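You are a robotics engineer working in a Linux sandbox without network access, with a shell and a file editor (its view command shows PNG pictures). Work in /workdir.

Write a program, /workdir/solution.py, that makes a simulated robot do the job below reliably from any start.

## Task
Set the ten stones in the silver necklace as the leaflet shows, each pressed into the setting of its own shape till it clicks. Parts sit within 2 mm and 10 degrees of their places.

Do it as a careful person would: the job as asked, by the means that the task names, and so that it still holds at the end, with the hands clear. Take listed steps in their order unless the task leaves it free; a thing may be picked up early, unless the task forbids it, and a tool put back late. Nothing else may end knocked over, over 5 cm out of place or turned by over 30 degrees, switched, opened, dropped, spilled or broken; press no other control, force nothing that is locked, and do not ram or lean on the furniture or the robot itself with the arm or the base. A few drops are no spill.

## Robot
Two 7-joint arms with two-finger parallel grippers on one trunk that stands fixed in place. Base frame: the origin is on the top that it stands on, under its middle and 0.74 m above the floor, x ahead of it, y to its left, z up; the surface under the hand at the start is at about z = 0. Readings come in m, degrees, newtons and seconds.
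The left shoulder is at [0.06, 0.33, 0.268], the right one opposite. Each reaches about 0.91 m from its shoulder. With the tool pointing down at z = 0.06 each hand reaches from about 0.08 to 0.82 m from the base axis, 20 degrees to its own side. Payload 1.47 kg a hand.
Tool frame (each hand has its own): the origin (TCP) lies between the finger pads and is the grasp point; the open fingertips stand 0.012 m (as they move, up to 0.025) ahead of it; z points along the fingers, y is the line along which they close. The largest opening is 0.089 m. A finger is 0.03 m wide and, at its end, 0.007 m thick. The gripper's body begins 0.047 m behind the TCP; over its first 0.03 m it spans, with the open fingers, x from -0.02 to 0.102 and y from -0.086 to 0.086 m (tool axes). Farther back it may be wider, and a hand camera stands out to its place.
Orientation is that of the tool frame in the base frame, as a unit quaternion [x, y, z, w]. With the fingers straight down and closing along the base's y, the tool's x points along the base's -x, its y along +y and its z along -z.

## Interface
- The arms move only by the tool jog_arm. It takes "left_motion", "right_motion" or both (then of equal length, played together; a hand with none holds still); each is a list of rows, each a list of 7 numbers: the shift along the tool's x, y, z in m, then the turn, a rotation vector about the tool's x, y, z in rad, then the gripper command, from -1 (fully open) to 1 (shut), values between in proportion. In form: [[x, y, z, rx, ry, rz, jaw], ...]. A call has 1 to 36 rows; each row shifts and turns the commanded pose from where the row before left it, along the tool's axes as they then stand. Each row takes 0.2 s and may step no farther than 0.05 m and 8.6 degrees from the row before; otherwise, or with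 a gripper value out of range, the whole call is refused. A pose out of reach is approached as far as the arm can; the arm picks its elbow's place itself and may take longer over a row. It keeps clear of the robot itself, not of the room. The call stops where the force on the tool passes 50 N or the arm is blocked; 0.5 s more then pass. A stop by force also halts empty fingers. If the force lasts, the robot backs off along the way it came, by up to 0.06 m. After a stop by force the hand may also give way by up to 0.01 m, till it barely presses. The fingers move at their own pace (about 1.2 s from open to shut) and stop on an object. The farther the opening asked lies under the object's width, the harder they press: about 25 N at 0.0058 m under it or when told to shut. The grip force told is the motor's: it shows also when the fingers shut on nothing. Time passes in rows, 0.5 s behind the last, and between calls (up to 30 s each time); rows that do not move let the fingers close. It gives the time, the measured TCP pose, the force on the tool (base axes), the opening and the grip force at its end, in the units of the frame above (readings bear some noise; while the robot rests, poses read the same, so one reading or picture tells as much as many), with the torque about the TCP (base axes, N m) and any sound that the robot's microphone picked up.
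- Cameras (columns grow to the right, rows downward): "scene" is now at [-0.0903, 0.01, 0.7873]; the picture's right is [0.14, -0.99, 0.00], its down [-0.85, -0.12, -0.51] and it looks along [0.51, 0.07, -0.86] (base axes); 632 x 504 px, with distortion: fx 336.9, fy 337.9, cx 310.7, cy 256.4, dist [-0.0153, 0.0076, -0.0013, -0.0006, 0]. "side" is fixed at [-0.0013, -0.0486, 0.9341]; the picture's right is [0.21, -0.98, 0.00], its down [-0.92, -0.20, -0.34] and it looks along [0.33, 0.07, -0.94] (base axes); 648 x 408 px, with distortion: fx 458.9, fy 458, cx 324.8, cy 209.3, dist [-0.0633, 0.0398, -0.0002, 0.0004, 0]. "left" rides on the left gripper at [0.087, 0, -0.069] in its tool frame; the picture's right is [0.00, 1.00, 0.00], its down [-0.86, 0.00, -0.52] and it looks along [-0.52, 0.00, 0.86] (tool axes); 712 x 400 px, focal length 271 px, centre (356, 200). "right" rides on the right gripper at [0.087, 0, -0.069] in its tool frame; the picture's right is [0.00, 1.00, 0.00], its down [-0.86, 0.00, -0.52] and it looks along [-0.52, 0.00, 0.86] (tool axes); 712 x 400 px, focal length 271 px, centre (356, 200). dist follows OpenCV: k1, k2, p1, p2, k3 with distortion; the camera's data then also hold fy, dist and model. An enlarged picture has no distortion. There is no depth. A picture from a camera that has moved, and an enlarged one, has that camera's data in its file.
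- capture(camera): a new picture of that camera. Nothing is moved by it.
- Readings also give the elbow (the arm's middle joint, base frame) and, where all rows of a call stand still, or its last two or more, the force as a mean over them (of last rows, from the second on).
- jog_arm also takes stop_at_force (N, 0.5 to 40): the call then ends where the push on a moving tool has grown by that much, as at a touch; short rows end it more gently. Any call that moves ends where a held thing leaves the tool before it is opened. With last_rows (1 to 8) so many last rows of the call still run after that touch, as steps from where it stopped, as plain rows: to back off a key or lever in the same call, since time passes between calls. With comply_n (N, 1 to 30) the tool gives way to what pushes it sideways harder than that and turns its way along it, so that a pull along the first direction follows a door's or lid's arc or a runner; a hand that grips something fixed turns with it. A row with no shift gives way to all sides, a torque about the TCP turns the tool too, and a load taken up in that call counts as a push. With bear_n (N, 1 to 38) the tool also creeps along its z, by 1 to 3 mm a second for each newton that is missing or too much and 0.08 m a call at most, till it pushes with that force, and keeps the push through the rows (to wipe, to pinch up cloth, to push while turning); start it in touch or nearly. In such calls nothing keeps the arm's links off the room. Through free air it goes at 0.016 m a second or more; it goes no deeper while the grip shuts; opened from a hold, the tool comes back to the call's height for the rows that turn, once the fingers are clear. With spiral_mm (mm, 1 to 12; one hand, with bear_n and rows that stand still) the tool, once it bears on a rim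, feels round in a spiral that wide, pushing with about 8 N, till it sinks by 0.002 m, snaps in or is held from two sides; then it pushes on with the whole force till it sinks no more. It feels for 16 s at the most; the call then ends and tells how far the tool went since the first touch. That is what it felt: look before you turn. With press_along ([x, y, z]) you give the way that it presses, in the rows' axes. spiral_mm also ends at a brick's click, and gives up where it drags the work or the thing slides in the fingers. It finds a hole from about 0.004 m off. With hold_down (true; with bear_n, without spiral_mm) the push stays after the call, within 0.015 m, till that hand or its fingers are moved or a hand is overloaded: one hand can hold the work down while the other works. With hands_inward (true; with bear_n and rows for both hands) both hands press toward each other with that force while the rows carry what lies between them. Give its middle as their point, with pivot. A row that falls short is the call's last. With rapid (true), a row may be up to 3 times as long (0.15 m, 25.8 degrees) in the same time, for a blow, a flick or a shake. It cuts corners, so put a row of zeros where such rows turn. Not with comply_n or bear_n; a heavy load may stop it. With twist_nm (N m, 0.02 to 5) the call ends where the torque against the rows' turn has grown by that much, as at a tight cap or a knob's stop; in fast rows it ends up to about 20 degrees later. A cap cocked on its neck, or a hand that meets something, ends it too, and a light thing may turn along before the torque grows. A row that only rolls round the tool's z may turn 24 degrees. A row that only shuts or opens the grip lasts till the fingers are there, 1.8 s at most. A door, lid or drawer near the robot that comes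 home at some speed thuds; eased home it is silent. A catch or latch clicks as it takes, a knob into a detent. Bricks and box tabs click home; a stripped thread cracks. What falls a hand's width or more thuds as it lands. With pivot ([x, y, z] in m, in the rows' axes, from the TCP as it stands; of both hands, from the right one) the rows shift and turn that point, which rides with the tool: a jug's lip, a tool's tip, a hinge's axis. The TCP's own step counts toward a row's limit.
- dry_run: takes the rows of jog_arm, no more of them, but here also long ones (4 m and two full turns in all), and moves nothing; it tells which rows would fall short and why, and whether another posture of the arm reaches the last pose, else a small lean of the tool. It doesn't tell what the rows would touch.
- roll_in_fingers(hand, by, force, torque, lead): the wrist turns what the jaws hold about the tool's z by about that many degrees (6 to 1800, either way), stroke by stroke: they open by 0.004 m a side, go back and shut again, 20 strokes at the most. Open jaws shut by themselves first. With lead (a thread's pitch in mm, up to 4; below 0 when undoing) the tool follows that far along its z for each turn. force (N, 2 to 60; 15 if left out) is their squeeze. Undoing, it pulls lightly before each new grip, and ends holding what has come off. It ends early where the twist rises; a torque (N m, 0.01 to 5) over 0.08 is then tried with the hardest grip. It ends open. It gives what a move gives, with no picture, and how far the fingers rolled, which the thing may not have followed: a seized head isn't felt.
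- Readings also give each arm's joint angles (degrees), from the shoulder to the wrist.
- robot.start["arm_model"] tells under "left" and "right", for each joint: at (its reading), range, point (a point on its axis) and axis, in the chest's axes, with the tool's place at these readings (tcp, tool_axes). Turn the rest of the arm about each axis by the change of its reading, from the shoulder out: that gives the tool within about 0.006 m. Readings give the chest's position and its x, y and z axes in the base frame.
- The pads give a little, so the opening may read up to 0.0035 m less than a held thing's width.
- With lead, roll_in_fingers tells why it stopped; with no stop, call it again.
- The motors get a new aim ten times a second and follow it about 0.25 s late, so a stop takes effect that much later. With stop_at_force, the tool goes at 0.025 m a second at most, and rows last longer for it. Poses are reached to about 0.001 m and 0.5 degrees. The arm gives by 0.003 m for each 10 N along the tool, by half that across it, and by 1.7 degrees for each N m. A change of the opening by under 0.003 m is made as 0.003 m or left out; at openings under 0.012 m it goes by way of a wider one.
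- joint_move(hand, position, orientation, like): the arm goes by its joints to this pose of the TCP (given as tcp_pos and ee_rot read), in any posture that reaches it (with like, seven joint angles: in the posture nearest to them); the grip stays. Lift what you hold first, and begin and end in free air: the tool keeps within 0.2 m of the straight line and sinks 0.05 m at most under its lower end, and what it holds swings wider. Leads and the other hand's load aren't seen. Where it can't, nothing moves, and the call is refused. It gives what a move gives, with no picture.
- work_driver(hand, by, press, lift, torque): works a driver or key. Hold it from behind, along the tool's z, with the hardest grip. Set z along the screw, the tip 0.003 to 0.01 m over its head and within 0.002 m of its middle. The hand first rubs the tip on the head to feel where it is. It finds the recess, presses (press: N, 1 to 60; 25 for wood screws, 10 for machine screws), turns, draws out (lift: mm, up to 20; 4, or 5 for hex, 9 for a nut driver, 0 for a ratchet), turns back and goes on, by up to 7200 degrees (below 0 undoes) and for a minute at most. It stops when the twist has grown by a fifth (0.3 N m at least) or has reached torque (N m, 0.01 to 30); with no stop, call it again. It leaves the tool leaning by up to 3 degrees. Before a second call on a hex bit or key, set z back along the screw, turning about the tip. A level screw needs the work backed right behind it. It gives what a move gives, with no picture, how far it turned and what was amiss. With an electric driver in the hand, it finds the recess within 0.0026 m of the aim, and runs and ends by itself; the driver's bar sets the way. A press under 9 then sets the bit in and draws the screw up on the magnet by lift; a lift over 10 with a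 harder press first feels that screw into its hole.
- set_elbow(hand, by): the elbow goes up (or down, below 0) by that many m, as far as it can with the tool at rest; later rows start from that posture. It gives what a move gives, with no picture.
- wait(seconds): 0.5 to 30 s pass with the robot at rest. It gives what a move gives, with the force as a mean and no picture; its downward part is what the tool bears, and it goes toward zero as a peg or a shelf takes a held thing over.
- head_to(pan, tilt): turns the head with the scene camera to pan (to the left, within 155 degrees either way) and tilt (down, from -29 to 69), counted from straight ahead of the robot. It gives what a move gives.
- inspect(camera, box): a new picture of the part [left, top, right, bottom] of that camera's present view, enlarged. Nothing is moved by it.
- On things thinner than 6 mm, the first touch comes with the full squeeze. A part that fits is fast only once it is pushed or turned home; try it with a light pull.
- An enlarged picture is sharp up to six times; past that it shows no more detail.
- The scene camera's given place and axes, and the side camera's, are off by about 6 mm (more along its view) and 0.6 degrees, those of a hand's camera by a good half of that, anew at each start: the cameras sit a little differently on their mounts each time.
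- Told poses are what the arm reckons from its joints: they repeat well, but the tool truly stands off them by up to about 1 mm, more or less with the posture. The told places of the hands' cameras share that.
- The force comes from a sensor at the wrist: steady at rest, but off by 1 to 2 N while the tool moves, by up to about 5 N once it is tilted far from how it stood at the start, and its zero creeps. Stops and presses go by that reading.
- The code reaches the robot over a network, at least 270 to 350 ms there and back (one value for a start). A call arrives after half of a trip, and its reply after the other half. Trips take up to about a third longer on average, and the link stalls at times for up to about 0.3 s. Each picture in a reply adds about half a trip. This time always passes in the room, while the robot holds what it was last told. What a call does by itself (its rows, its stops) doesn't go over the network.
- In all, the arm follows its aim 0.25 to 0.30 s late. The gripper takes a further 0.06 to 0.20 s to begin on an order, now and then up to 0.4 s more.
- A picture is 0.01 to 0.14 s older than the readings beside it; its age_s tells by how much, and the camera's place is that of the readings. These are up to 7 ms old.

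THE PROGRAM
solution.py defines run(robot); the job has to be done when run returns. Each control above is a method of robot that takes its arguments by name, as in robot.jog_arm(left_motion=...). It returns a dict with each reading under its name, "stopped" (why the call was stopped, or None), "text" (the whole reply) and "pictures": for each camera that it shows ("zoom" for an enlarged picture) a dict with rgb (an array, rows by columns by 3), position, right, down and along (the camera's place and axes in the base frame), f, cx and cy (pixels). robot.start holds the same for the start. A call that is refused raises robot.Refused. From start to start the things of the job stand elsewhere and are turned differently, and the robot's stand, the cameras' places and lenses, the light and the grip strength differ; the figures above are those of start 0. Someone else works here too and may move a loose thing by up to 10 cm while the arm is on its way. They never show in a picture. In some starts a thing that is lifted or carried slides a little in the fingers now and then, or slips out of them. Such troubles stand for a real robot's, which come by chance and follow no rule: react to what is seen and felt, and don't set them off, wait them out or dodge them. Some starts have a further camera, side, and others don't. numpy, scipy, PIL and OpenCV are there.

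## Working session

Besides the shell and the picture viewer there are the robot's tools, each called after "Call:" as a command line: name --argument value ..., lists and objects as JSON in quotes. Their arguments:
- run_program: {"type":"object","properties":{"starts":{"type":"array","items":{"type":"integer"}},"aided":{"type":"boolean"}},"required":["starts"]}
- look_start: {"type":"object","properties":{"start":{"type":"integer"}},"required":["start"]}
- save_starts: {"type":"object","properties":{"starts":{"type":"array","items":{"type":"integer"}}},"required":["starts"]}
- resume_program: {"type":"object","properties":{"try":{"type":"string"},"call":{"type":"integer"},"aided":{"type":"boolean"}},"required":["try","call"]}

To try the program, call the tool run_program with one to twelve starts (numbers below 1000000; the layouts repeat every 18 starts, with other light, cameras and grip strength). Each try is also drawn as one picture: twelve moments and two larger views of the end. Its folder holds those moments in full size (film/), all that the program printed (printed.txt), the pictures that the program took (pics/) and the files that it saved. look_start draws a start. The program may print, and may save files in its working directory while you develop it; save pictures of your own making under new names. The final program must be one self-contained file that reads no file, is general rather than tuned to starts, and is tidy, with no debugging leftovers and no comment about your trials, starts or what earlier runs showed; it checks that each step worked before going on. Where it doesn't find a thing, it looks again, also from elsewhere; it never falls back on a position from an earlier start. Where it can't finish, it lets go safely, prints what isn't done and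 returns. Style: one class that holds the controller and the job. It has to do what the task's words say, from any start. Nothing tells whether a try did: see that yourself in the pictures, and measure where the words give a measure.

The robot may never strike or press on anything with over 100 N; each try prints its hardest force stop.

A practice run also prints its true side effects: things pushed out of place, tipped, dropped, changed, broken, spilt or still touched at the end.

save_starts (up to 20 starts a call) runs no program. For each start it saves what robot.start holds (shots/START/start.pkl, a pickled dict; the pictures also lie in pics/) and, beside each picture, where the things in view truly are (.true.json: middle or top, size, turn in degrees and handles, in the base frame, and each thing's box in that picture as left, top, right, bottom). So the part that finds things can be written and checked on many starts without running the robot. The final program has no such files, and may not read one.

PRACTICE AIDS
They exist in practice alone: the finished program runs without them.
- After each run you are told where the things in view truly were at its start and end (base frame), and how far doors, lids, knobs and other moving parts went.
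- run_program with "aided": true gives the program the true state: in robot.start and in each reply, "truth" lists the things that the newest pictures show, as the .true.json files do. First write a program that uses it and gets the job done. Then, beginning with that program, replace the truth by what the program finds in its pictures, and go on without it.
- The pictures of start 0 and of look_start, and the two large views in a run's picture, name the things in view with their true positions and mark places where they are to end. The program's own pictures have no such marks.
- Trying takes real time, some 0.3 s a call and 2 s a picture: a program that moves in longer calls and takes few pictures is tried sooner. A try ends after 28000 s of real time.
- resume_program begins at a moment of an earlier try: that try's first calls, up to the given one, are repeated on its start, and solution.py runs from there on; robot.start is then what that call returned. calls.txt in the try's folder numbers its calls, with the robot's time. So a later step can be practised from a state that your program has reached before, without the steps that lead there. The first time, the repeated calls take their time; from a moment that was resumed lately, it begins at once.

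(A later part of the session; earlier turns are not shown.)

```bash
cd /workdir && cat parts/45_survey.py parts/50_grasp.py parts/55_find.py
```

```text
    # ------------------------------------------------------------------- the table

    def warmth(self, view, blur=0.8):
        """High on the wood; low on the felt, the board, the leaflet and the walls."""
        chroma = self.chroma(view, blur)
        return np.clip(chroma[..., 0] - chroma[..., 1], -0.1, 0.9)

    def measure_room(self, view):
        """The wall along the table's left edge and the foot of the leaflet, from the head's whole view."""
        warmth, grid = self.from_above(view, self.warmth(view), self.necklace.middle, 0.8, 4 * MM, 0)
        grey, _ = self.from_above(view, view.rgb.mean(2), self.necklace.middle, 0.8, 4 * MM, 0)
        round_board = np.abs(self.outside(self.necklace, grid) - 0.1) < 0.08
        wood = warmth > 0.55 * np.percentile(warmth[round_board], 70)
        _, labels = cv2.connectedComponents(cv2.morphologyEx(wood.astype(np.uint8), cv2.MORPH_OPEN, np.ones((3, 3))))
        table = labels == np.bincount(labels[round_board & (labels > 0)]).argmax()
        ends = np.where(table, grid[..., 1], -np.inf).max(1)
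        wall = np.percentile(ends[table.sum(1) > 40], 75)
        paper = ~wood & (grey > 0.6 * np.median(grey[table])) & (grid[..., 0] > self.necklace.middle[0] + 0.11)
        paper = cv2.morphologyEx(paper.astype(np.uint8), cv2.MORPH_OPEN, np.ones((3, 5))) > 0
        columns = np.flatnonzero(paper.any(0) & (np.abs(grid[0, :, 1] - self.necklace.middle[1]) < 0.4))
        feet = grid[paper.argmax(0)[columns], columns, :2]
        lines = []
        for normal in (np.array([np.cos(angle), np.sin(angle)]) for angle in np.arange(-15, 16) * DEG):
            ahead = feet @ normal
            near = (np.abs(ahead - ahead[:, None]) < 5 * MM) & (ahead < np.percentile(ahead, 20) + 0.06)
            lines.append((near.sum(1).max(), normal, ahead[near[near.sum(1).argmax()]].mean()))
        _, normal, foot = max(lines, key=lambda line: line[0])
        self.room = Record(wall=wall, leaflet_normal=normal, leaflet_foot=foot - 3 * MM)

    def on_table(self, points):
        x, y = points[..., 0], points[..., 1]
        return ((points[..., :2] @ self.room.leaflet_normal < self.room.leaflet_foot)
                & (np.abs(y - self.necklace.middle[1]) < self.room.wall - self.necklace.middle[1] - 0.01)
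                & (x > self.necklace.middle[0] - 0.38))

    @staticmethod
    def pad_pattern(points):
        beyond = (np.abs(points) - PAD_HALF).max(-1)
        return 1 * ((beyond > 0) & (beyond < 0.012)) - 1 * ((beyond < -0.003) & (beyond > -0.03))

    def pad_edges(self, view, pad, reach):
        felt = (PAD_HALF - 2 * MM) * SQUARE
        edge, normals = spread(felt, 160)
        points, outward = np.c_[edge, np.full(160, PAD_TOP)], np.c_[normals, np.zeros(160)] @ turn(pad.yaw * UP).T
        found, pixels, normals = self.find_edges(view, self.warmth(view), self.placed(pad, points), outward, reach, 0.025)
        return points[found], pixels, normals

    def fit_pad(self, view, pad):
        return self.fit_slab(view, pad, self.pad_edges, np.array([6, 3, 1.5]) * MM,
                             np.array([4 * MM, 4 * MM, 0.01 * MM, 2 * DEG]))[0]

    def match_pad(self, view, middle):
        warmth, grid = self.from_above(view, self.warmth(view), middle, 0.3, 3 * MM, PAD_TOP, np.nan)
        level = np.nan_to_num(warmth - 0.6 * np.nanpercentile(warmth, 80))
        allowed = self.on_table(grid + [0.06, 0, 0]) & (self.outside(self.necklace, grid) > 0.05)
        score, middle, yaw = self.best_match(level, grid, self.pad_pattern, np.arange(-90, 90, 3) * DEG, allowed)
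        if score < 0.15:
            raise Setback("a stone pad is not in view")
        return self.fit_pad(view, Record(middle=middle, yaw=yaw, half=PAD_HALF, top=PAD_TOP, rise=0.0))

    def spot_stones(self, view):
        """The stones that a picture shows outside the finished settings: their kinds and rough middles."""
        chroma, spots = self.chroma(view, 1.0), []
        for kind in KINDS:
            share = self.share(chroma, kind)
            count, labels, sizes, centres = cv2.connectedComponentsWithStats((share > 0.3).astype(np.uint8))
            strong = np.bincount(labels[share > 0.45], minlength=count)
            for label in np.flatnonzero(strong[1:] >= 8) + 1:
                ray = self.rays(view, centres[label])
                at = view.place + ray * (0.012 - view.place[2]) / min(ray[2], -0.05)
                at = view.place + ray * (self.ground(at) + 0.007 - view.place[2]) / min(ray[2], -0.05)
                cell = ((at - view.place) @ view.axes[:, 2] / view.focal[0]) ** 2 * (ray @ view.axes[:, 2])
                area = sizes[label, cv2.CC_STAT_AREA] * cell / kind.radius ** 2
                if 0.4 < area < 9 and self.on_table(at) and not any(
                        setting.done and setting.kind is kind and np.linalg.norm((self.mouth(setting) - at)[:2]) < 0.02
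                        for setting in self.settings):
                    spots.append(Record(kind=kind, at=at, area=area))
        return self.merged(sorted(spots, key=lambda spot: -spot.area))

    @staticmethod
    def merged(spots):
        """The spots without those that repeat an earlier one."""
        kept = []
        for spot in spots:
            if not any(other.kind is spot.kind and np.linalg.norm(other.at - spot.at) < 0.015 for other in kept):
                kept.append(spot)
        return kept

    def mouth(self, setting):
        return self.placed(self.necklace, setting.place + RIM_TOP * UP)


    # ------------------------------------------------------------ planning a grasp

    @staticmethod
    def finger_points(width, gap):
        """Points of both fingers, in the tool frame, on their way between holding a width and standing off it."""
        plate = [(x, 0) for x in range(-12, 13, 3)]
        plate += [(side * x, up) for side in (1, -1) for x, up in ((14.1, 0.9), (15, 3), (15, 7), (15, 12), (15, 19))]
        points = [(x, out, up) for x, up in plate for out in np.linspace(0, (gap + FINGER_THICKNESS) / MM, 4)]
        points += [(x, gap / MM + out, up) for x in (-8, 0, 8) for out, up in ((13.5, 9), (18, 22), (24, 32))]
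        points = np.array(points) * [MM, MM, -MM] + [0, width / 2, TIP]
        return np.vstack([points, points * [1, -1, 1]])

    def floor_finder(self, middle, margin, spots):
        """A function that tells how low the TCP may go at some places with the gripper clear of everything."""
        near, far = self.relief(middle, margin, spots), self.relief(middle, 0.018, spots)
        corners = TOOL_CORNERS[TOOL_CORNERS[:, 2] < 0]
        body = np.vstack([(corners[:i + 1] + corner) / 2 for i, corner in enumerate(corners)])

        def floor(places, tool, fingers):
            return np.max([(height(places[:, None] + points) + room - points[:, 2]).max(1) for height, points, room in
                           ((near, fingers @ tool.T, 1.2 * MM), (far, body @ tool.T, 5 * MM))], 0)
        return floor

    def others(self, stone):
        return [spot for spot in self.spots if np.linalg.norm(spot.at - self.middle(stone)) > 0.012]

    @staticmethod
    def tilt(axes):
        return np.arccos(np.clip(axes[..., 2, 2], -1, 1))

    @staticmethod
    def lost_width(points, places, tool):
        """How much narrower a stone is where the pads cover it, with their rims left out more and more."""
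        x, y, z = np.moveaxis((points - places[:, None]) @ tool, -1, 0)
        inside = np.minimum(FINGER_HALF_WIDTH - np.abs(x), TIP - z) - 1.4 * MM
        covered = inside > np.array([0.5, 2, 3.5, 5])[:, None, None] * MM
        return np.minimum(np.ptp(y[0]) - np.where(covered, y, -1).max(2) + np.where(covered, y, 1).min(2), 3 * MM)

    def grasps(self, stone, pitches, offsets, lowest):
        """Ways to take a stone with the fingers closing level and their tips no lower than this."""
        points = stone.place + stone.kind.edges[:, 0] @ stone.axes.T
        middle = self.middle(stone)
        floors = [(cost, self.floor_finder(middle, margin * MM, self.others(stone)))
                  for cost, margin in ((0, 4.5), (1, 3), (3, 1.5))]
        lead = stone.axes[:, 2] if np.sin(self.tilt(stone.axes)) > 0.15 else stone.axes[:, 0]
        cone = np.array([(np.cos(a) * np.sin(b), np.cos(b), np.sin(a) * np.sin(b))
                         for a in np.arange(0, 360, 45) * DEG for b in np.array([0, 7, 14, 21]) * DEG])
        found = []
        for heading in np.arctan2(lead[1], lead[0]) + np.arange(0, 360, 7.5) * DEG:
            level = pointing_down(heading)
            across = (points - middle) @ level[:, 1]
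            width = np.ptp(across)
            play = width - np.ptp(self.solid(stone) @ level @ cone.T, axis=0).min()
            sides = points[np.abs(across - (across.max() + across.min()) / 2) > width / 2 - 1.5 * MM]
            centre = middle + level[:, 1] * (across.max() + across.min()) / 2
            fingers = self.finger_points(width, JAW_GAP)
            for pitch in pitches:
                tool = pointing_down(heading, pitch)
                places = centre + (offsets - TIP * np.sin(pitch))[:, None] * level[:, 0]
                for tight, floor in floors:
                    places[:, 2] = np.maximum(floor(places, tool, fingers), lowest - (fingers @ tool[2]).min())
                    lost = self.lost_width(sides, places, tool)
                    costs = tight + (play + lost.sum(0) / 2 + 0.1 * np.abs(offsets)) / MM + abs(pitch) / (25 * DEG)
                    found += [Record(pose=(places[i].copy(), tool), heading=heading, pitch=pitch, width=width,
                                     play=play, cost=costs[i], release=None) for i in np.flatnonzero(lost[1] < 0.6 * MM)]
        return found

    @staticmethod
    def in_tool(stone, pose):
        place, tool = pose
        return Record(kind=stone.kind, place=(stone.place - place) @ tool, axes=tool.T @ stone.axes)

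    @staticmethod
    def in_base(held, pose):
        place, tool = pose
        return Record(kind=held.kind, place=place + tool @ held.place, axes=tool @ held.axes)

    def seat_poses(self, held, width, setting, floors):
        """The upright tool poses that put a held stone into a setting, and what each costs.

        It is better to keep away from the other stones, and to have the camera where it sees the collar."""
        turned = np.arctan2(held.axes[1, 0], held.axes[0, 0])
        fingers, poses, costs = self.finger_points(width, 1.8 * MM), [], []
        for angle in np.linspace(0, 2 * np.pi, min(held.kind.turns, 24), endpoint=False):
            tool = pointing_down(self.necklace.yaw + angle + turned)
            place = self.placed(self.necklace, setting.place + SEAT * UP) - tool @ held.place
            poses.append((place, tool))
            tight = [cost for cost, floor in floors if floor(place[None], tool, fingers)[0] < place[2] + 3 * MM]
            past_collar = setting.place[0] + CAMERA_PLACE[0] * np.cos(angle + turned) - 0.04
            costs.append(min(tight, default=np.inf) + 25 * max(past_collar, 0))
        return poses, np.array(costs)

    def seat_floors(self, setting):
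        return [(cost, self.floor_finder(self.mouth(setting), margin * MM, self.spots))
                for cost, margin in ((0, 3), (1, 2), (3, 1), (8, 0))]

    def rest_poses(self, held, width, pitch):
        """The tool poses of one pitch that put a held stone down inside the collar, and what each costs."""
        spots = [spot for spot in self.spots if self.outside(self.necklace, spot.at) < 0]
        floor = self.floor_finder(self.necklace.middle, 5 * MM, spots)
        fingers, poses, costs = self.finger_points(width, 7 * MM), [], []
        targets = self.placed(self.necklace, RESTING_PLACES)
        crowding = [sum(max(0, 0.04 - np.linalg.norm(spot.at - target)) for spot in spots) for target in targets]
        for heading in np.arange(0, 360, 15) * DEG:
            tool = pointing_down(heading, pitch)
            places = targets - tool @ self.middle(held)
            wanted = BOARD_TOP - min((self.solid(held) @ tool[2]).min(), (fingers @ tool[2]).min() - 1.2 * MM)
            places[:, 2] = np.maximum(floor(places, tool, fingers), wanted)
            poses += [(place, tool) for place in places]
            costs += list((places[:, 2] - wanted + crowding) / MM + (RESTING_PLACES[:, 1] != 0))
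        return poses, np.array(costs)

    def best_grasp(self, grasps, releases):
        """The grasp, and the hand for it, that costs least with the arm's way to it and to its release; or None."""
        cheapest = {}
        for grasp in sorted(grasps, key=lambda grasp: grasp.cost):
            cheapest.setdefault((grasp.heading, grasp.pitch), grasp)
        grasps, plans = list(cheapest.values()), []
        for hand in HANDS:
            for first in range(0, len(grasps), 100):
                batch = grasps[first:first + 100]
                costs = self.postures_for(hand, [grasp.pose for grasp in batch])[1] + [grasp.cost for grasp in batch]
                for index in np.argsort(costs)[:min(6, np.isfinite(costs).sum())]:
                    poses, penalties = releases(batch[index])
                    cost = costs[index] + (self.postures_for(hand, poses)[1] + penalties).min()
                    plans += [Record(**{**vars(batch[index]), "hand": hand, "cost": cost})] * int(cost < np.inf)
                if any(plan.hand == hand for plan in plans):
                    break
        return min(plans, key=lambda plan: plan.cost, default=None)

    def grasp_to_set(self, stone, setting):
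        """An upright grip on the stone's wall that leaves its foot free and fits between the set stones; or None."""
        floors, tips = self.seat_floors(setting), stone.place[2] + 3.2 * MM

        def releases(grasp):
            return self.seat_poses(self.in_tool(stone, grasp.pose), grasp.width, setting, floors)
        grasps = self.grasps(stone, [0], np.arange(-8, 9, 2) * MM, tips)
        return self.best_grasp([grasp for grasp in grasps if grasp.play < 0.4 * MM and grasp.cost < 6], releases)

    def grasp_to_turn(self, stone):
        """A grip, and a pitch to let go at, that leave a stone upright inside the collar, or nearer to that."""
        pitches = np.arange(-30, 61, 10) * DEG
        ups = np.array([pointing_down(0, pitch)[2] for pitch in pitches])
        grasps = self.grasps(stone, pitches, np.arange(-14, 15, 2) * MM, self.solid(stone)[:, 2].min() + 1.2 * MM)
        tips = (self.finger_points(0, 0) @ ups.T).min(0) - 1.2 * MM
        for grasp in grasps:
            held = self.in_tool(stone, grasp.pose)
            tilts = np.arccos(np.clip(ups @ held.axes[:, 2], -1, 1)) / DEG
            drops = np.maximum((self.solid(held) @ ups.T).min(0) - tips, 0)
            costs = np.interp(tilts, [0, 25, 40, 50, 90, 100, 115, 180], [0, 1.5, 7, 16, 14, 15, 30, 32])
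            costs += 0.5 * drops / MM + np.abs(pitches) / (25 * DEG)
            grasp.cost, grasp.release = grasp.cost + costs.min(), pitches[costs.argmin()]
        return self.best_grasp(grasps, lambda grasp: self.rest_poses(
            self.in_tool(stone, grasp.pose), grasp.width, grasp.release))

    def plan_grasp(self, stone, setting):
        """A grip that sets the stone at once, unless laying it inside the collar first is much the better way."""
        plans = [self.grasp_to_set(stone, setting)] if stone.upright and stone.kind is setting.kind else []
        if not any(plan and plan.cost < DETOUR_COST for plan in plans):
            plans.append(self.grasp_to_turn(stone))
        if not any(plans):
            raise Setback(f"the {stone.kind.name} cannot be gripped")
        return min(filter(None, plans), key=lambda plan: plan.cost + DETOUR_COST * (plan.release is not None))

    # ------------------------------------------------------------- finding things

    def find_necklace(self):
        """The necklace's rough place from the head's camera; the head turns if it is not seen. Gives the view."""
        for aim in (None, (0, 62), (20, 62), (-20, 62), (0, 45)):
            if aim:
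                self.state = self.robot.head_to(pan=aim[0], tilt=aim[1])
            view = self.view(self.robot.capture(camera="scene")["pictures"]["scene"])
            necklace = self.match_necklace(view, np.array([0.35, 0]), 0.3, 4 * MM, np.arange(0, 360, 5) * DEG)
            if necklace.score > 0.25:
                self.necklace = necklace
                self.measure_white(view)
                return view
        raise Setback("the necklace is not found")

    def measure_height(self, hand):
        """How far a hand's height reads off, from a touch on a free place of the board inside the collar."""
        spot = max(self.placed(self.necklace, RESTING_PLACES),
                   key=lambda place: min([0.04] + [np.linalg.norm(other.at - place) for other in self.spots]))
        self.set_opening(hand, 0)
        self.travel(hand, stands(spot, [(0, 0)], TRAVEL_HEIGHT))
        touched = self.steer(hand, spot + (SHUT_TIP - 7 * MM) * UP)
        error = self.pose(hand)[0][2] - spot[2] - SHUT_TIP
        self.rise(hand)
        if not touched or abs(error) > 5 * MM:
            raise Setback(f"the {hand} hand does not feel the necklace's board")
        self.height_error[hand] += error
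        self.set_opening(hand, 0.03)

    def calibrate(self, hand):
        """Measures a hand's camera, and the necklace's exact place, by looking at it from several sides."""
        target = self.placed(self.necklace, np.array([-0.03, 0, 0.01]))
        self.travel(hand, stands(target, [(0.06, 0)], 0.17))
        views = [self.look(hand, target, (0.2, 0.22, 0.01))]
        ahead = self.forward(hand, np.r_[self.joints(hand)[:6], 0])[1][0, :, 0]
        for angle in (-90, 0, 90):
            way = turn(angle * DEG * UP) @ ahead
            self.stand_by(hand, stands(target, [(0, 0)], 0.095), lambda camera: -20 * unit((camera - target)[:2]) @ way[:2])
            views.append(self.look(hand, target, (0.15, 0.15, 0.01)))
        self.mount[hand], self.necklace = self.solve_mount(views)
        self.measure_white(views[2])

    def scan(self, hand, target):
        """A wide view from high over a place. The stones in it are noted."""
        self.stand_by(hand, stands(target, *WIDE_VIEW), lambda camera: 30 * abs(np.linalg.norm((camera - target)[:2]) - 0.1))
        view = self.look(hand, target, (0.6, 0.6, 0))
        self.note_stones(view)
        return view

    def find_again(self, hand):
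        """The necklace from high over its last place, in case it was moved."""
        view = self.scan(hand, np.r_[self.necklace.middle, 0])
        necklace = self.fit_necklace(view, 0.12)[0]
        if np.linalg.norm(necklace.middle - self.necklace.middle) + 0.1 * abs(necklace.yaw - self.necklace.yaw) > 4 * MM:
            self.necklace, self.spots = self.moved(necklace, [0, 0, -necklace.rise, 0]), []
            self.note_stones(view)

    def find_pad(self, hand):
        """The pad on this hand's side of the necklace, and the stones around it."""
        beside = self.placed(self.necklace, np.array([0, 0.225 * np.sign(self.arms[hand].points[0, 1]), 0]))
        view = self.scan(hand, beside)
        self.pads[hand] = self.match_pad(view, beside)
        self.note_stones(view)

    def note_stones(self, view):
        fresh = self.merged(self.false_spots + self.spot_stones(view))[len(self.false_spots):]
        self.spots = self.merged(fresh + self.spots)

    def forget(self, kind, near):
        self.spots = [spot for spot in self.spots if spot.kind is not kind or np.linalg.norm(spot.at - near) > 0.015]

    def search(self, kind):
        """Looks from one place after another till all the loose stones of a kind are known."""
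        wanted = sum(setting.kind is kind and not setting.done for setting in self.settings)
        here = self.pose(self.busy_hand)[0]
        targets = [np.r_[self.necklace.middle + (x, y), 0] for x in (-0.02, -0.18) for y in (0, 0.2, -0.2, 0.38, -0.38)]
        for target in sorted(targets, key=lambda target: np.linalg.norm(target - here)):
            if sum(spot.kind is kind for spot in self.spots) >= wanted:
                return
            hand = self.handiest([stands(target, *WIDE_VIEW)])
            self.use(hand)
            try:
                self.scan(hand, target)
            except Setback:
                continue

    def handiest(self, needed, *wished):
        """The hand that reaches most of the poses with ease; it must reach some of each needed group."""
        def trouble(hand):
            costs = [self.postures_for(hand, poses)[1] for poses in (*needed, *wished)]
            return (sum(np.minimum(cost, 12).mean() for cost in costs) + 3 * self.variety * self.random.random()
                    + sum(100 * max(0, 4 - np.isfinite(cost).sum()) for cost in costs[:len(needed)]))
        return min(HANDS, key=trouble)

    def close_up(self, hand, kind, near, reach):
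        """An enlarged view of a stone, ready to fit a pose to."""
        view = self.look(hand, near, (0.04, 0.04, 0.02))
        view.planes, view.gradients = self.outline_planes(view, kind, near, reach), self.gradients(view)
        if view.planes is None or len(view.planes.offsets) < 24:
            self.forget(kind, near)
            raise Setback(f"the {kind.name} is not where it was")
        return view

    def examine(self, hand, spot):
        """How a stone lies, from above and from two or three sides."""
        kind = spot.kind
        self.stand_by(hand, stands(spot.at, *TOP_VIEW), lambda camera: 40 * np.linalg.norm((camera - spot.at)[:2]))
        self.forget(kind, spot.at)
        self.note_stones(self.look(hand, spot.at, (0.3, 0.3, 0)))
        near = min((other.at for other in self.spots if other.kind is kind and np.linalg.norm(other.at - spot.at) < 0.025),
                   key=lambda at: np.linalg.norm(at - spot.at), default=spot.at)
        try:
            views = [self.close_up(hand, kind, near, 0.01)]
        except Setback:
            self.false_spots = self.merged(self.false_spots + [Record(kind=kind, at=near)])
            raise
        while len(views) < 4:
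            self.side_view(hand, near, views[1:])
            views.append(self.close_up(hand, kind, near, 0.01))
            if len(views) > 2:
                stone, lead = self.best_pose(kind, views)
                if lead > 3 and stone.support > 0.75:
                    break
        if stone.support < 0.6:
            self.forget(kind, near)
            raise Setback(f"the views of the {kind.name} do not agree")
        self.forget(kind, near)
        self.spots.append(Record(kind=kind, at=self.middle(stone)))
        return self.settled(stone)

    def best_pose(self, kind, views):
        """The pose that fits best, and by how much it beats those of another tilt."""
        poses = self.likely_poses(kind, views)
        best = min(poses, key=lambda pose: pose.misfit)
        if best.support < 0.78:
            for change in np.vstack([np.eye(3), -np.eye(3)]) @ best.axes.T * 25 * DEG:
                poses.append(self.fit_stone(self.shifted(best, np.r_[0, 0, 0, change]), views,
                                            np.r_[[0.01] * 3, [0.3] * 3], np.array([0.8, 0.5, 0.3]) * MM))
            best = min(poses, key=lambda pose: pose.misfit)
        rivals = [pose.misfit for pose in poses if abs(self.tilt(pose.axes) - self.tilt(best.axes)) > 25 * DEG]
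        return best, min(rivals, default=np.inf) - best.misfit

    def settled(self, stone):
        """A stone that stands all but upright on a known level is taken to do so exactly."""
        level = LEVELS[np.abs(LEVELS - stone.place[2]).argmin()]
        stone.upright = self.tilt(stone.axes) < 6 * DEG and abs(stone.place[2] - level) < 2 * MM
        if stone.upright:
            stone.axes = turn(np.arctan2(stone.axes[1, 0], stone.axes[0, 0]) * UP)
            stone.place = np.r_[stone.place[:2], level]
        return stone

    def refit(self, hand, stone, sideways, spin):
        """A stone that can only have shifted on its level and spun on it, from one view."""
        view = self.close_up(hand, stone.kind, self.middle(stone), 4 * MM)
        return self.fit_stone(stone, [view], np.r_[sideways, sideways, 0.05 * MM, 0.3 * DEG, 0.3 * DEG, spin],
                              np.array([0.8, 0.5, 0.3]) * MM, slack=0.05 * MM, resting=False)
```

```bash
cd /workdir && cat parts/60_job.py; cat devrun.py dev_solution.py; cat lg.sh sb.sh
```

```text
    # ------------------------------------------------------------------- handling

    def pick(self, stone, grasp):
        """Takes a stone and lifts it; self.held then tells how it lies in the tool frame."""
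        hand, name = grasp.hand, stone.kind.name
        self.use(hand)
        self.set_opening(hand, grasp.width + 2 * JAW_GAP)
        self.travel(hand, [grasp.pose])
        seen = self.refit(hand, stone, 3 * MM, 4 * DEG)
        shift = (self.middle(seen) - self.middle(stone)) * [1, 1, 0]
        if np.linalg.norm(shift) > 3.5 * MM or seen.support < 0.5:
            raise Setback(f"the {name} has moved")
        place, tool = grasp.pose[0] + shift, grasp.pose[1]
        touched = self.glide(hand, place + 0.018 * UP, stop_at_force=4) or self.steer(hand, place)
        if np.linalg.norm(self.pose(hand)[0] - place) > 2 * MM:
            self.unreached[hand].append(above(grasp.pose))
            raise Setback(f"the fingers do not get down beside the {name}")
        if touched:
            self.glide(hand, self.pose(hand)[0] + 0.7 * MM * UP)
        self.set_opening(hand, 0)
        width = self.state[hand + "_width"]
        if not grasp.width - grasp.play - 3.5 * MM < width < grasp.width + 2 * MM:
            self.set_opening(hand, grasp.width + 2 * JAW_GAP)
            raise Setback(f"the fingers did not close on the {name}")
        held = self.in_tool(seen, self.pose(hand))
        reach = self.solid(held)[:, 1]
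        held.place[1] -= (reach.max() + reach.min()) / 2
        held.width = width
        self.held, self.clicked = held, False
        self.forget(stone.kind, self.middle(stone))

    def lift(self, hand):
        """Lifts the held stone. Tells whether it came along; if it is fast, it is left where it is."""
        if self.glide(hand, self.aim[hand][0] + 6 * MM * UP, step=2 * MM, stop_at_force=4):
            self.let_go(hand, 1.8 * MM)
            return False
        self.rise(hand)
        self.check_hold(hand)
        return True

    def check_hold(self, hand):
        if self.state[hand + "_width"] < EMPTY_GRIP:
            name, self.held = self.held.kind.name, None
            raise Setback(f"the {name} slipped out of the fingers")

    def let_go(self, hand, gap):
        """Opens the fingers by a gap on each side and draws them up. Gives the stone as it was left."""
        stone = self.in_base(self.held, self.pose(hand))
        self.set_opening(hand, max(self.state[hand + "_width"], EMPTY_GRIP) + 2 * gap)
        self.held = None
        self.spots.append(Record(kind=stone.kind, at=self.middle(stone)))
        self.rise(hand)
        return stone

    def put_down(self, hand, pitch):
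        """Lays the held stone inside the collar."""
        poses, penalties = self.rest_poses(self.held, self.held.width, pitch)
        place, _ = poses[self.travel(hand, poses, penalties)]
        self.check_hold(hand)
        if self.glide(hand, place - 0.5 * MM * UP, stop_at_force=3):
            self.glide(hand, self.pose(hand)[0] + 0.3 * MM * UP)
        self.check_hold(hand)
        self.let_go(hand, 7 * MM)

    def measure_slide(self, hand):
        """Corrects how the stone lies in the fingers. Its colour spills on the pads, so only edges count."""
        pose = self.pose(hand)
        stone = self.in_base(self.held, pose)
        view = self.look(hand, self.middle(stone), (0.04, 0.04, 0.02))
        view.gradients = self.gradients(view)

        def slid(shift, pitch):
            return self.shifted(stone, np.r_[pose[1][:, 0] * shift * MM, pose[1][:, 1] * pitch * DEG])

        def support(shift, pitch):
            edges = self.stone_edges(view, slid(shift, pitch), 0.25 * MM)
            crosswise = edges.lengths * unit(edges.normals)[:, 1] ** 2
            return np.average(edges.strength, weights=crosswise) - 0.012 * abs(shift) - 0.01 * abs(pitch)
        best, shift, pitch = max((support(shift, pitch), shift, pitch)
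                                 for shift in np.arange(-6, 6.1, 0.25) for pitch in range(-12, 13, 4))
        if best < 0.45 or abs(pitch) > 4:
            raise Setback(f"the {stone.kind.name} has turned in the fingers")
        seen = self.in_tool(slid(shift * min(abs(shift) / 1.2, 1), pitch), pose)
        self.held.place, self.held.axes = seen.place, seen.axes
        return best, shift, pitch

    def insert(self, hand, setting):
        """Carries the held stone to its setting and stands it in the rim."""
        poses, penalties = self.seat_poses(self.held, self.held.width, setting, self.seat_floors(setting))
        index = self.travel(hand, poses, penalties)
        self.check_hold(hand)
        try:
            self.necklace = self.fit_necklace(self.look(hand, self.mouth(setting), (0.16, 0.16, 0)), 0.012)[0]
        except Setback:
            self.find_again(hand)
            raise
        self.measure_slide(hand)
        place, tool = self.seat_poses(self.held, self.held.width, setting, [])[0][index]
        place = place - self.necklace.rise * UP
        self.glide(hand, place + 0.012 * UP, tool, stop_at_force=4)
        self.steer(hand, place + 4 * MM * UP, tool)
        self.steer(hand, place - 1.7 * MM * UP, tool, force=11)
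        self.check_hold(hand)
        if self.pose(hand)[0][2] > place[2] + 1.3 * MM:
            raise Setback(f"the {setting.kind.name} does not enter its setting")
        self.glide(hand, self.pose(hand)[0])
        return self.let_go(hand, 1.8 * MM)

    def seated(self, stone, setting):
        """Whether a stone stands in a setting, ready to be pressed."""
        twist = np.arctan2(stone.axes[1, 0], stone.axes[0, 0]) - self.necklace.yaw
        return (stone.kind is setting.kind and np.linalg.norm((stone.place - self.mouth(setting))[:2]) < 2 * MM
                and self.tilt(stone.axes) < 10 * DEG
                and abs(wrap(twist * stone.kind.turns)) / stone.kind.turns < 9 * DEG)

    def press(self, hand, setting):
        """Presses on the stone with shut fingers till it clicks."""
        kind, setting.presses = setting.kind, setting.presses + 1
        top = np.r_[self.placed(self.necklace, setting.place + kind.middle * 0.7)[:2], SEAT + kind.height + SHUT_TIP]
        self.set_opening(hand, 0)
        if np.linalg.norm((self.aim[hand][0] - top)[:2]) > 0.02:
            self.travel(hand, stands(top, [(0, 0)], TRAVEL_HEIGHT))
        self.glide(hand, top + 8 * MM * UP, stop_at_force=4)
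        if not self.steer(hand, top - 3 * MM * UP) or self.pose(hand)[0][2] > top[2] + 3 * MM:
            raise Setback(f"the {kind.name} is not felt in its setting")
        inward = unit((self.arms[hand].points[0] - top) * [1, 1, 0]) @ self.aim[hand][1]
        for force, ease in PRESSES:
            self.jog(hand, np.outer(np.arange(8) < 3, [*inward * ease / 3, 0, 0, 0]), bear_n=force)
            if self.clicked:
                break
        self.aim[hand] = self.pose(hand)
        self.rise(hand)
        if not self.clicked:
            raise Setback(f"the {kind.name} did not click")
        self.finish(setting)

    def finish(self, setting):
        setting.done, self.clicked = True, False
        self.forget(setting.kind, self.mouth(setting))

    # -------------------------------------------------------------------- the job

    def get_ready(self):
        """Finds the necklace, the room and the pads, and measures the hands' cameras."""
        self.measure_room(self.find_necklace())
        for hand in HANDS:
            self.set_opening(hand, 0.03)
            self.park(hand)
        self.busy_hand = None
        overview, rough = self.find_necklace(), self.necklace.middle
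        self.spots = [spot for spot in self.spot_stones(overview) if self.outside(self.necklace, spot.at) < 0]
        for hand in HANDS:
            self.use(hand)
            self.measure_height(hand)
            self.calibrate(hand)
            overview.place = overview.told[0] + np.r_[self.necklace.middle - rough, 0]
            self.measure_room(overview)
            self.find_pad(hand)

    def look_round(self):
        """Looks anew for the necklace, the pads and the stones."""
        self.recover()
        self.spots, self.false_spots = [], []
        for hand in HANDS:
            self.use(hand)
            self.find_again(hand)
            self.find_pad(hand)

    def work_on(self, setting):
        """One round: the nearest stone of the right kind is set, or is first laid so that it can be."""
        mouth = self.mouth(setting)
        self.recover()
        self.search(setting.kind)
        spots = [spot for spot in self.spots
                 if spot.kind is setting.kind or np.linalg.norm((spot.at - mouth)[:2]) < spot.kind.radius + 0.012]
        if not spots:
            self.false_spots = []
            raise Setback(f"no {setting.kind.name} is found")
        spot = min(spots, key=lambda spot: np.linalg.norm(spot.at - mouth))
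        hand = self.handiest([stands(spot.at, *TOP_VIEW), stands(spot.at, *SIDE_VIEW)],
                             *(stands(place, [(0, 0)], place[2] + 0.022) for place in (spot.at, mouth)))
        self.use(hand)
        stone = self.examine(hand, spot)
        if self.seated(stone, setting) and setting.presses % 3 < 2:
            return self.press(hand, setting)
        setting.presses = 0
        grasp = self.plan_grasp(stone, setting)
        self.pick(stone, grasp)
        if not self.lift(grasp.hand):
            if self.seated(stone, setting):
                self.finish(setting)
        elif grasp.release is not None:
            self.put_down(grasp.hand, grasp.release)
        elif self.seated(self.refit(grasp.hand, self.insert(grasp.hand, setting), 2 * MM, 4 * DEG), setting):
            self.press(grasp.hand, setting)

    def recover(self):
        """Lifts the working hand clear and lays down what it holds."""
        hand = self.busy_hand
        if hand:
            self.aim[hand] = self.pose(hand)
            self.rise(hand)
        if self.held and self.state[hand + "_width"] > EMPTY_GRIP:
            self.put_down(hand, 0)
        self.held = None

    def attempt(self, step, *arguments):
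        """Does a step and tells whether it worked."""
        try:
            step(*arguments)
        except (Setback, self.robot.Refused) as setback:
            print("Setback:", setback)
            return False
        return True

    def fill(self, setting):
        """Works on a setting till its stone is fast. The longer that takes, the more the choices vary."""
        setbacks, self.unreached = 0, {hand: [] for hand in HANDS}
        for attempt in range(ATTEMPTS):
            self.variety = np.clip(attempt - 3, 0, 5)
            if not self.attempt(self.work_on, setting):
                setbacks += 1
                if setbacks % 4 == 0:
                    self.attempt(self.look_round)
            if setting.done:
                return

    def run(self):
        if any(self.attempt(self.get_ready) for _ in range(3)):
            for setting in self.settings:
                self.fill(setting)
        self.variety = 0
        if self.busy_hand:
            self.attempt(self.recover)
            self.attempt(self.park, self.busy_hand)
        undone = [setting.kind.name for setting in self.settings if not setting.done]
        print("Not set: " + ", ".join(undone) if undone else "All ten stones are set.")


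def run(robot):
    NecklaceSetter(robot).run()
from dev import *
import traceback
def mm(a): return np.round(np.array(a)/MM,1)
def yaw(s): return np.degrees(np.arctan2(s.axes[1,0],s.axes[0,0]))
class Logged(NecklaceSetter):
    def __init__(s,robot):
        super().__init__(robot); s.out=open('out.txt','w',buffering=1); s.views=open('views.pkl','wb'); s.nv=0; s.truth=[]; s.seen=[]; s.n=0; s.tag=''
        outer=s
        class R:
            Refused=robot.Refused; start=robot.start
            def __getattr__(r,name):
                def f(**k):
                    try: st=getattr(robot,name)(**k)
                    except robot.Refused as e: outer.n+=1; outer.log('REFUSED',name,np.round(k.get('position',0),3),str(e)[:200]); raise
                    outer.n+=1
                    if st.get('truth'): outer.truth=st['truth']; outer.seen=[t for t in st['truth']+outer.seen if 'necklace' in t['name']][:6]
                    ex=[l for l in extra(st) if l.strip()] if name in('jog_arm','joint_move') else []
                    if ex: outer.log('   ',name,{a:b for a,b in k.items() if a in('bear_n','stop_at_force')},'z %.1f'%(st[outer.busy_hand+'_tcp_pos'][2]/MM) if outer.busy_hand else '',st.get((outer.busy_hand or 'left')+'_contact_force'),' | '.join(ex)[:150])
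                    return st
                return f
        s.robot=R()
    def log(s,*a): print('%d %.0fs'%(s.n,s.state['time']),*a,file=s.out)
    def true(s,st):
        c=s.middle(st); T=[t for t in s.truth if st.kind.name in t['name']]
        if not T: return ''
        t=min(T,key=lambda t:np.linalg.norm(t['centre']-c)); return 'TRUE d%s tilt %s yaw %s'%(mm(t['centre']-c).round(),t['tilt'],t['yaw']+90)
    def look(s,camera,middle,size):
        v=super().look(camera,middle,size); import inspect
        tag='/'.join(f.function for f in inspect.stack(0)[1:8] if f.filename.endswith('job.py'))
        pickle.dump(dict(view=pack(v),tag=tag,n=s.n,middle=middle,truth=s.truth,held=s.held and dict(vars(s.held),kind=s.held.kind.name),white=s.white,necklace=s.necklace,filled=[x.done for x in s.settings],pads=s.pads),s.views); s.views.flush(); s.nv+=1
        return v
    def get_ready(s):
        super().get_ready(); s.log('HEIGHT',{h:float(mm(e)) for h,e in s.height_error.items()}); s.log('ready',s.necklace,s.pads,s.room,{h:np.r_[mm(m[:3]),np.degrees(m[3:]).round(2)] for h,m in s.mount.items()},[(p.kind.name[:4],mm(p.at).round()) for p in s.spots])
    def work_on(s,setting):
        s.log('== work',setting.kind.name,mm(setting.place)); return super().work_on(setting)
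    def scan(s,h,t): v=super().scan(h,t); s.log('scan',h,mm(t),len(s.spots)); return v
    def best_pose(s,k,V):
        b,l=super().best_pose(k,V); s.log('pose',V[0].hand,k.name,mm(b.place),'tilt %.0f yaw %.0f sup %.2f patch %.1f lead %.1f'%(s.tilt(b.axes)/DEG,yaw(b),b.support,b.patch,l),s.true(b)); return b,l
    def refit(s,h,st,a,b):
        f=super().refit(h,st,a,b); s.log('  refit',mm((s.middle(f)-s.middle(st))@s.pose(h)[1]),'spin %.1f sup %.2f patch %.1f'%(Rotation.from_matrix(f.axes@st.axes.T).as_rotvec()[2]/DEG,f.support,f.patch),s.true(f)); return f
    def pick(s,st,g):
        h=s.in_tool(st,g.pose); m=mm(s.middle(h))
        s.log('pick',g.hand,'cost %.1f pitch %.0f w %.1f play %.1f x %.1f depth %.1f'%(g.cost,g.pitch/DEG,g.width/MM,g.play/MM,m[0],TIP/MM-m[2]),'RELEASE %.0f'%(g.release/DEG) if g.release is not None else '')
        super().pick(st,g); s.log('  width',mm(s.held.width),'held',mm(s.held.place))
    def fit_necklace(s,v,r):
        n,e=super().fit_necklace(v,r); s.log('  necklace',mm(n.middle),'rise',mm(n.rise),'yaw %.2f'%(n.yaw/DEG),len(e[0])); return n,e
    def let_go(s,h,gap):
        st=s.in_base(s.held,s.pose(h)); s.log('  let go',mm(st.place),'tilt %.0f yaw %.1f'%(s.tilt(st.axes)/DEG,yaw(st)),'off',mm(min((st.place-s.mouth(x) for x in s.settings),key=np.linalg.norm)),'w',mm(s.state[h+'_width']))
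        return super().let_go(h,gap)
    def measure_slide(s,h):
        r=super().measure_slide(h); s.log('  slide sup %.2f shift %.2f pitch %d'%r)
    def attempt(s,step,*a):
        def f(*a):
            try: step(*a)
            except (Setback,s.robot.Refused) as e: s.log('SETBACK',str(e)[:70],'/'.join(f.name for f in traceback.extract_tb(e.__traceback__)[2:])); raise
        return super().attempt(f,*a)
def run(robot):
    j=Logged(robot)
    try: j.run()
    except Exception: j.log(traceback.format_exc()); raise
    T=robot.capture(camera='scene').get('truth')
    if T:
        N=[t for t in T+j.seen if t['name']=='silver necklace'][0]; n=Record(middle=np.array(N['centre'][:2]),yaw=np.radians(N['yaw']+90),rise=0); o=[]
        for s in j.settings:
            want=j.placed(n,s.place+s.kind.middle); t=min([t for t in T if s.kind.name in t['name']],key=lambda t:np.linalg.norm(t['centre']-want),default=None)
            o.append('%s %.1f/%.0f/%d/%d'%(s.kind.name[:3],np.linalg.norm((t['centre']-want)[:2])/MM,t['centre'][2]/MM,abs(wrap(np.radians(t['yaw']-N['yaw'])*s.kind.turns))/s.kind.turns/DEG,t['tilt']) if t else 'unseen')
        j.log('FINAL',' '.join(o))
import sys; sys.path.insert(0,'/workdir')
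from devrun import run
#!/bin/sh
# usage: lg.sh run start [pattern] [width]
cat /workdir/runs/$1_start$2/out.txt | sed -e 's/stopped in row.*/stop/' -e 's/jog_arm //' -e "s/'stop_at_force': /saf/" | grep -E "${3:-.}" | cut -c1-${4:-150}
#!/bin/sh
# usage: sb.sh run start pattern before after
grep -B${4:-4} -A${5:-0} -E "$3" /workdir/runs/$1_start$2/out.txt | sed -e 's/stopped in row.*/stop/' -e 's/jog_arm //' -e "s/'stop_at_force': /saf/" | cut -c1-${6:-140}
```

```bash
cd /workdir && ls runs | tail -15; for s in 50 36 44; do echo == $s; ./lg.sh 026 $s HEIGHT; ./sb.sh 026 $s "not enter" 10 8 170; done
```

```text
023_start42
023_start43
023_start45
023_start46
023_start47
023_start49
024_start43
025_start45
026_start36
026_start38
026_start43
026_start44
026_start50
026_start51
026_start53
== 50
46 82s HEIGHT {'right': -0.1, 'left': -0.1}
209 351s     {'bear_n': 27} z 57.8 [-2.8, 8.7, 29.1] heard: snap
210 355s == work jade [-23.1  64.8   0. ]
224 379s pose right jade [251.5 188.5   7.9] tilt 0 yaw -57 sup 0.91 patch 0.5 lead 8.8 TRUE d[-0.  0.  1.] tilt 0 yaw 123.0
224 379s pick right cost 3.2 pitch 0 w 16.0 play 0.0 x 0.0 depth 2.3 
228 386s   refit [-0.1 -0.1  0. ] spin -0.5 sup 0.82 patch 2.5 TRUE d[-0.  1.  0.] tilt 0 yaw 123.0
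231 392s   width 15.9 held [-0.1 -0.  28.3]
235 397s   necklace [310.7 -31.1] rise -0.2 yaw -0.01 87
236 397s   slide sup 0.84 shift 0.75 pitch 0
238 401s     {saf3} z 55.3 [-0.6, -0.3, -0.2] stop
239 403s     {saf11} z 53.1 [-0.8, -0.4, 0.6] stop
239 404s SETBACK the jade does not enter its setting work_on/insert
239 404s == work jade [-23.1  64.8   0. ]
242 407s     {saf3} z 50.2 [0.1, -0.5, 0.7] stop
243 411s   let go [340.3 -30.8  22. ] tilt 0 yaw -105.3 off [ 72.8 -37.8  -2.6] w 15.9
252 424s pose right jade [341.3 -31.   20.3] tilt 1 yaw -15 sup 0.92 patch 2.5 lead 9.9 TRUE d[-1.  1.  0.] tilt 0 yaw 75.0
252 424s pick right cost 2.8 pitch 0 w 16.0 play 0.0 x 0.0 depth 2.3 
255 429s   refit [ 0.1  0.1 -0. ] spin 0.4 sup 0.88 patch 2.9 TRUE d[-1.  1.  0.] tilt 0 yaw 75.0
258 435s   width 15.9 held [ 0.5  0.  29.2]
262 440s   necklace [310.6 -31.2] rise -0.3 yaw 0.01 87
== 36
46 82s HEIGHT {'right': 0.2, 'left': -0.1}
210 359s   refit [ 1.   0.2 -0. ] spin 0.6 sup 0.94 patch 9.4 TRUE d[-1.  1. -0.] tilt 0 yaw 0.0
213 363s     {saf3} z 59.4 [-0.3, 0.1, 0.8] stop
214 364s     {'bear_n': 27} z 57.9 [-4.8, 4.5, 27.2] heard: snap
215 368s == work jade [-23.1  64.8   0. ]
229 390s pose right jade [321.5 168.2   0.3] tilt 1 yaw 48 sup 0.88 patch 3.9 lead 6.9 TRUE d[-0.  1.  0.] tilt 0 yaw 48.0
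229 390s pick right cost 6.4 pitch 0 w 19.2 play 0.1 x 4.0 depth 2.3 
232 396s   refit [0.5 0.1 0. ] spin 0.2 sup 0.86 patch 3.2 TRUE d[-0.  0.  0.] tilt 0 yaw 48.0
235 402s   width 19.2 held [ 4.  -0.  28.5]
239 407s   necklace [360.5  19.6] rise 0.6 yaw -0.19 120
240 407s   slide sup 0.61 shift 1.25 pitch 0
243 413s SETBACK the jade does not enter its setting work_on/insert
243 413s == work jade [-23.1  64.8   0. ]
246 418s   let go [390.8  19.4  19.9] tilt 0 yaw -14.9 off [73.7 37.9 -5.5] w 19.2
256 430s pose right jade [390.9  18.9  20.3] tilt 1 yaw -15 sup 0.90 patch 4.5 lead 9.4 TRUE d[-1.  0.  0.] tilt 0 yaw -15.0
256 430s pick right cost 2.7 pitch 0 w 16.0 play 0.0 x 0.0 depth 2.3 
260 437s   refit [-0.1  0.  -0. ] spin 0.0 sup 0.87 patch 2.5 TRUE d[-1.  0.  0.] tilt 0 yaw -15.0
263 443s   width 16.0 held [ 0.6  0.  28.6]
267 449s   necklace [360.4  19.5] rise -0.2 yaw -0.11 76
268 449s   slide sup 0.68 shift -1.75 pitch 0
== 44
49 83s HEIGHT {'right': -0.1, 'left': 0.4}
404 652s   let go [292.3 -77.9  24. ] tilt 30 yaw -119.7 off [ 74.6 -35.8  -0.5] w 18.0
406 655s == work lapis [ 4.2 81.4  0. ]
417 670s pose left lapis [292.9 -77.4  19.8] tilt 0 yaw -120 sup 0.94 patch 3.2 lead 13.5 TRUE d[-1.  0.  0.] tilt 0 yaw 240.0
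417 670s pick left cost 2.9 pitch 0 w 15.6 play 0.0 x -0.0 depth 2.8 
421 676s   refit [ 0.1  0.3 -0. ] spin -0.2 sup 0.93 patch 1.0 TRUE d[-1.  1. -0.] tilt 0 yaw 240.0
424 681s   width 15.6 held [ 0.6  0.  28.1]
428 687s   necklace [260.3 -80.3] rise 0.5 yaw 0.34 98
429 687s   slide sup 0.79 shift 2.25 pitch 0
431 690s     {saf3} z 55.4 [0.2, 0.4, -0.4] stop
432 692s     {saf11} z 52.8 [-0.1, 0.4, 1.1] stop
432 694s SETBACK the lapis does not enter its setting work_on/insert
432 694s == work lapis [ 4.2 81.4  0. ]
435 697s     {saf3} z 50.3 [0.4, -0.2, 0.4] stop
436 700s   let go [290.7 -80.2  21.8] tilt 0 yaw 149.9 off [73.3 38.5 -3.5] w 15.6
446 715s pose left lapis [291.4 -77.9  19.8] tilt 0 yaw -150 sup 0.91 patch 2.5 lead 12.5 TRUE d[-1. -0.  0.] tilt 0 yaw 150.0
446 715s pick left cost 3.2 pitch 0 w 15.6 play 0.0 x 0.0 depth 2.8 
450 721s   refit [ 0.  -0.1 -0. ] spin -0.2 sup 0.94 patch 0.8 TRUE d[-1. -0. -0.] tilt 0 yaw 150.0
453 726s   width 15.6 held [ 0.1 -0.  28.6]
457 734s   necklace [260.2 -80.3] rise 0.6 yaw 0.32 92
--
468 748s     {saf3} z 59.4 [0.1, 0.6, 0.7] stop
469 749s     {'bear_n': 27} z 58.1 [-4.0, 5.0, 27.2] heard: snap
470 753s == work lapis [  4.2 -81.4   0. ]
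478 766s pose left lapis [309.2 217.6  -0.7] tilt 0 yaw -8 sup 0.91 patch 6.3 lead 8.0 TRUE d[-1. -1.  1.] tilt 0 yaw -8.0
478 766s pick right cost 5.9 pitch 0 w 15.6 play 0.0 x -4.0 depth 2.8 
487 782s   refit [-0.2 -1.6 -0. ] spin -0.3 sup 0.90 patch 3.0 TRUE d[ 0. -1.  0.] tilt 0 yaw -8.0
490 787s   width 15.6 held [-4.4 -0.  27.7]
498 798s   necklace [259.2 -80. ] rise -0.3 yaw -0.21 78
499 798s   slide sup 0.67 shift 2.00 pitch 0
502 803s     {saf11} z 53.3 [0.6, 0.8, 0.5] stop
502 804s SETBACK the lapis does not enter its setting work_on/insert
502 804s == work lapis [  4.2 -81.4   0. ]
505 808s     {saf3} z 48.4 [0.1, 0.1, 0.1] stop
506 811s   let go [289.2 -79.7  21. ] tilt 0 yaw -0.4 off [ 72.9 -38.   -3.5] w 15.6
523 836s pose left lapis [290.3 -82.6  19.7] tilt 0 yaw 60 sup 0.92 patch 3.9 lead 12.2 TRUE d[-1. -0.  0.] tilt 0 yaw 0.0
523 836s pick left cost 3.1 pitch 0 w 15.6 play 0.0 x 0.0 depth 2.8 
527 842s   refit [ 0.1  0.2 -0. ] spin -0.1 sup 0.91 patch 1.3 TRUE d[-1. -0. -0.] tilt 0 yaw 0.0
530 847s   width 15.6 held [-0.2 -0.  28.4]
533 850s     joint_move {} z 81.9 [0.4, 0.0, -0.1] stopped (left hand): the held thing left the tool; the commanded pose is now the measured one
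```

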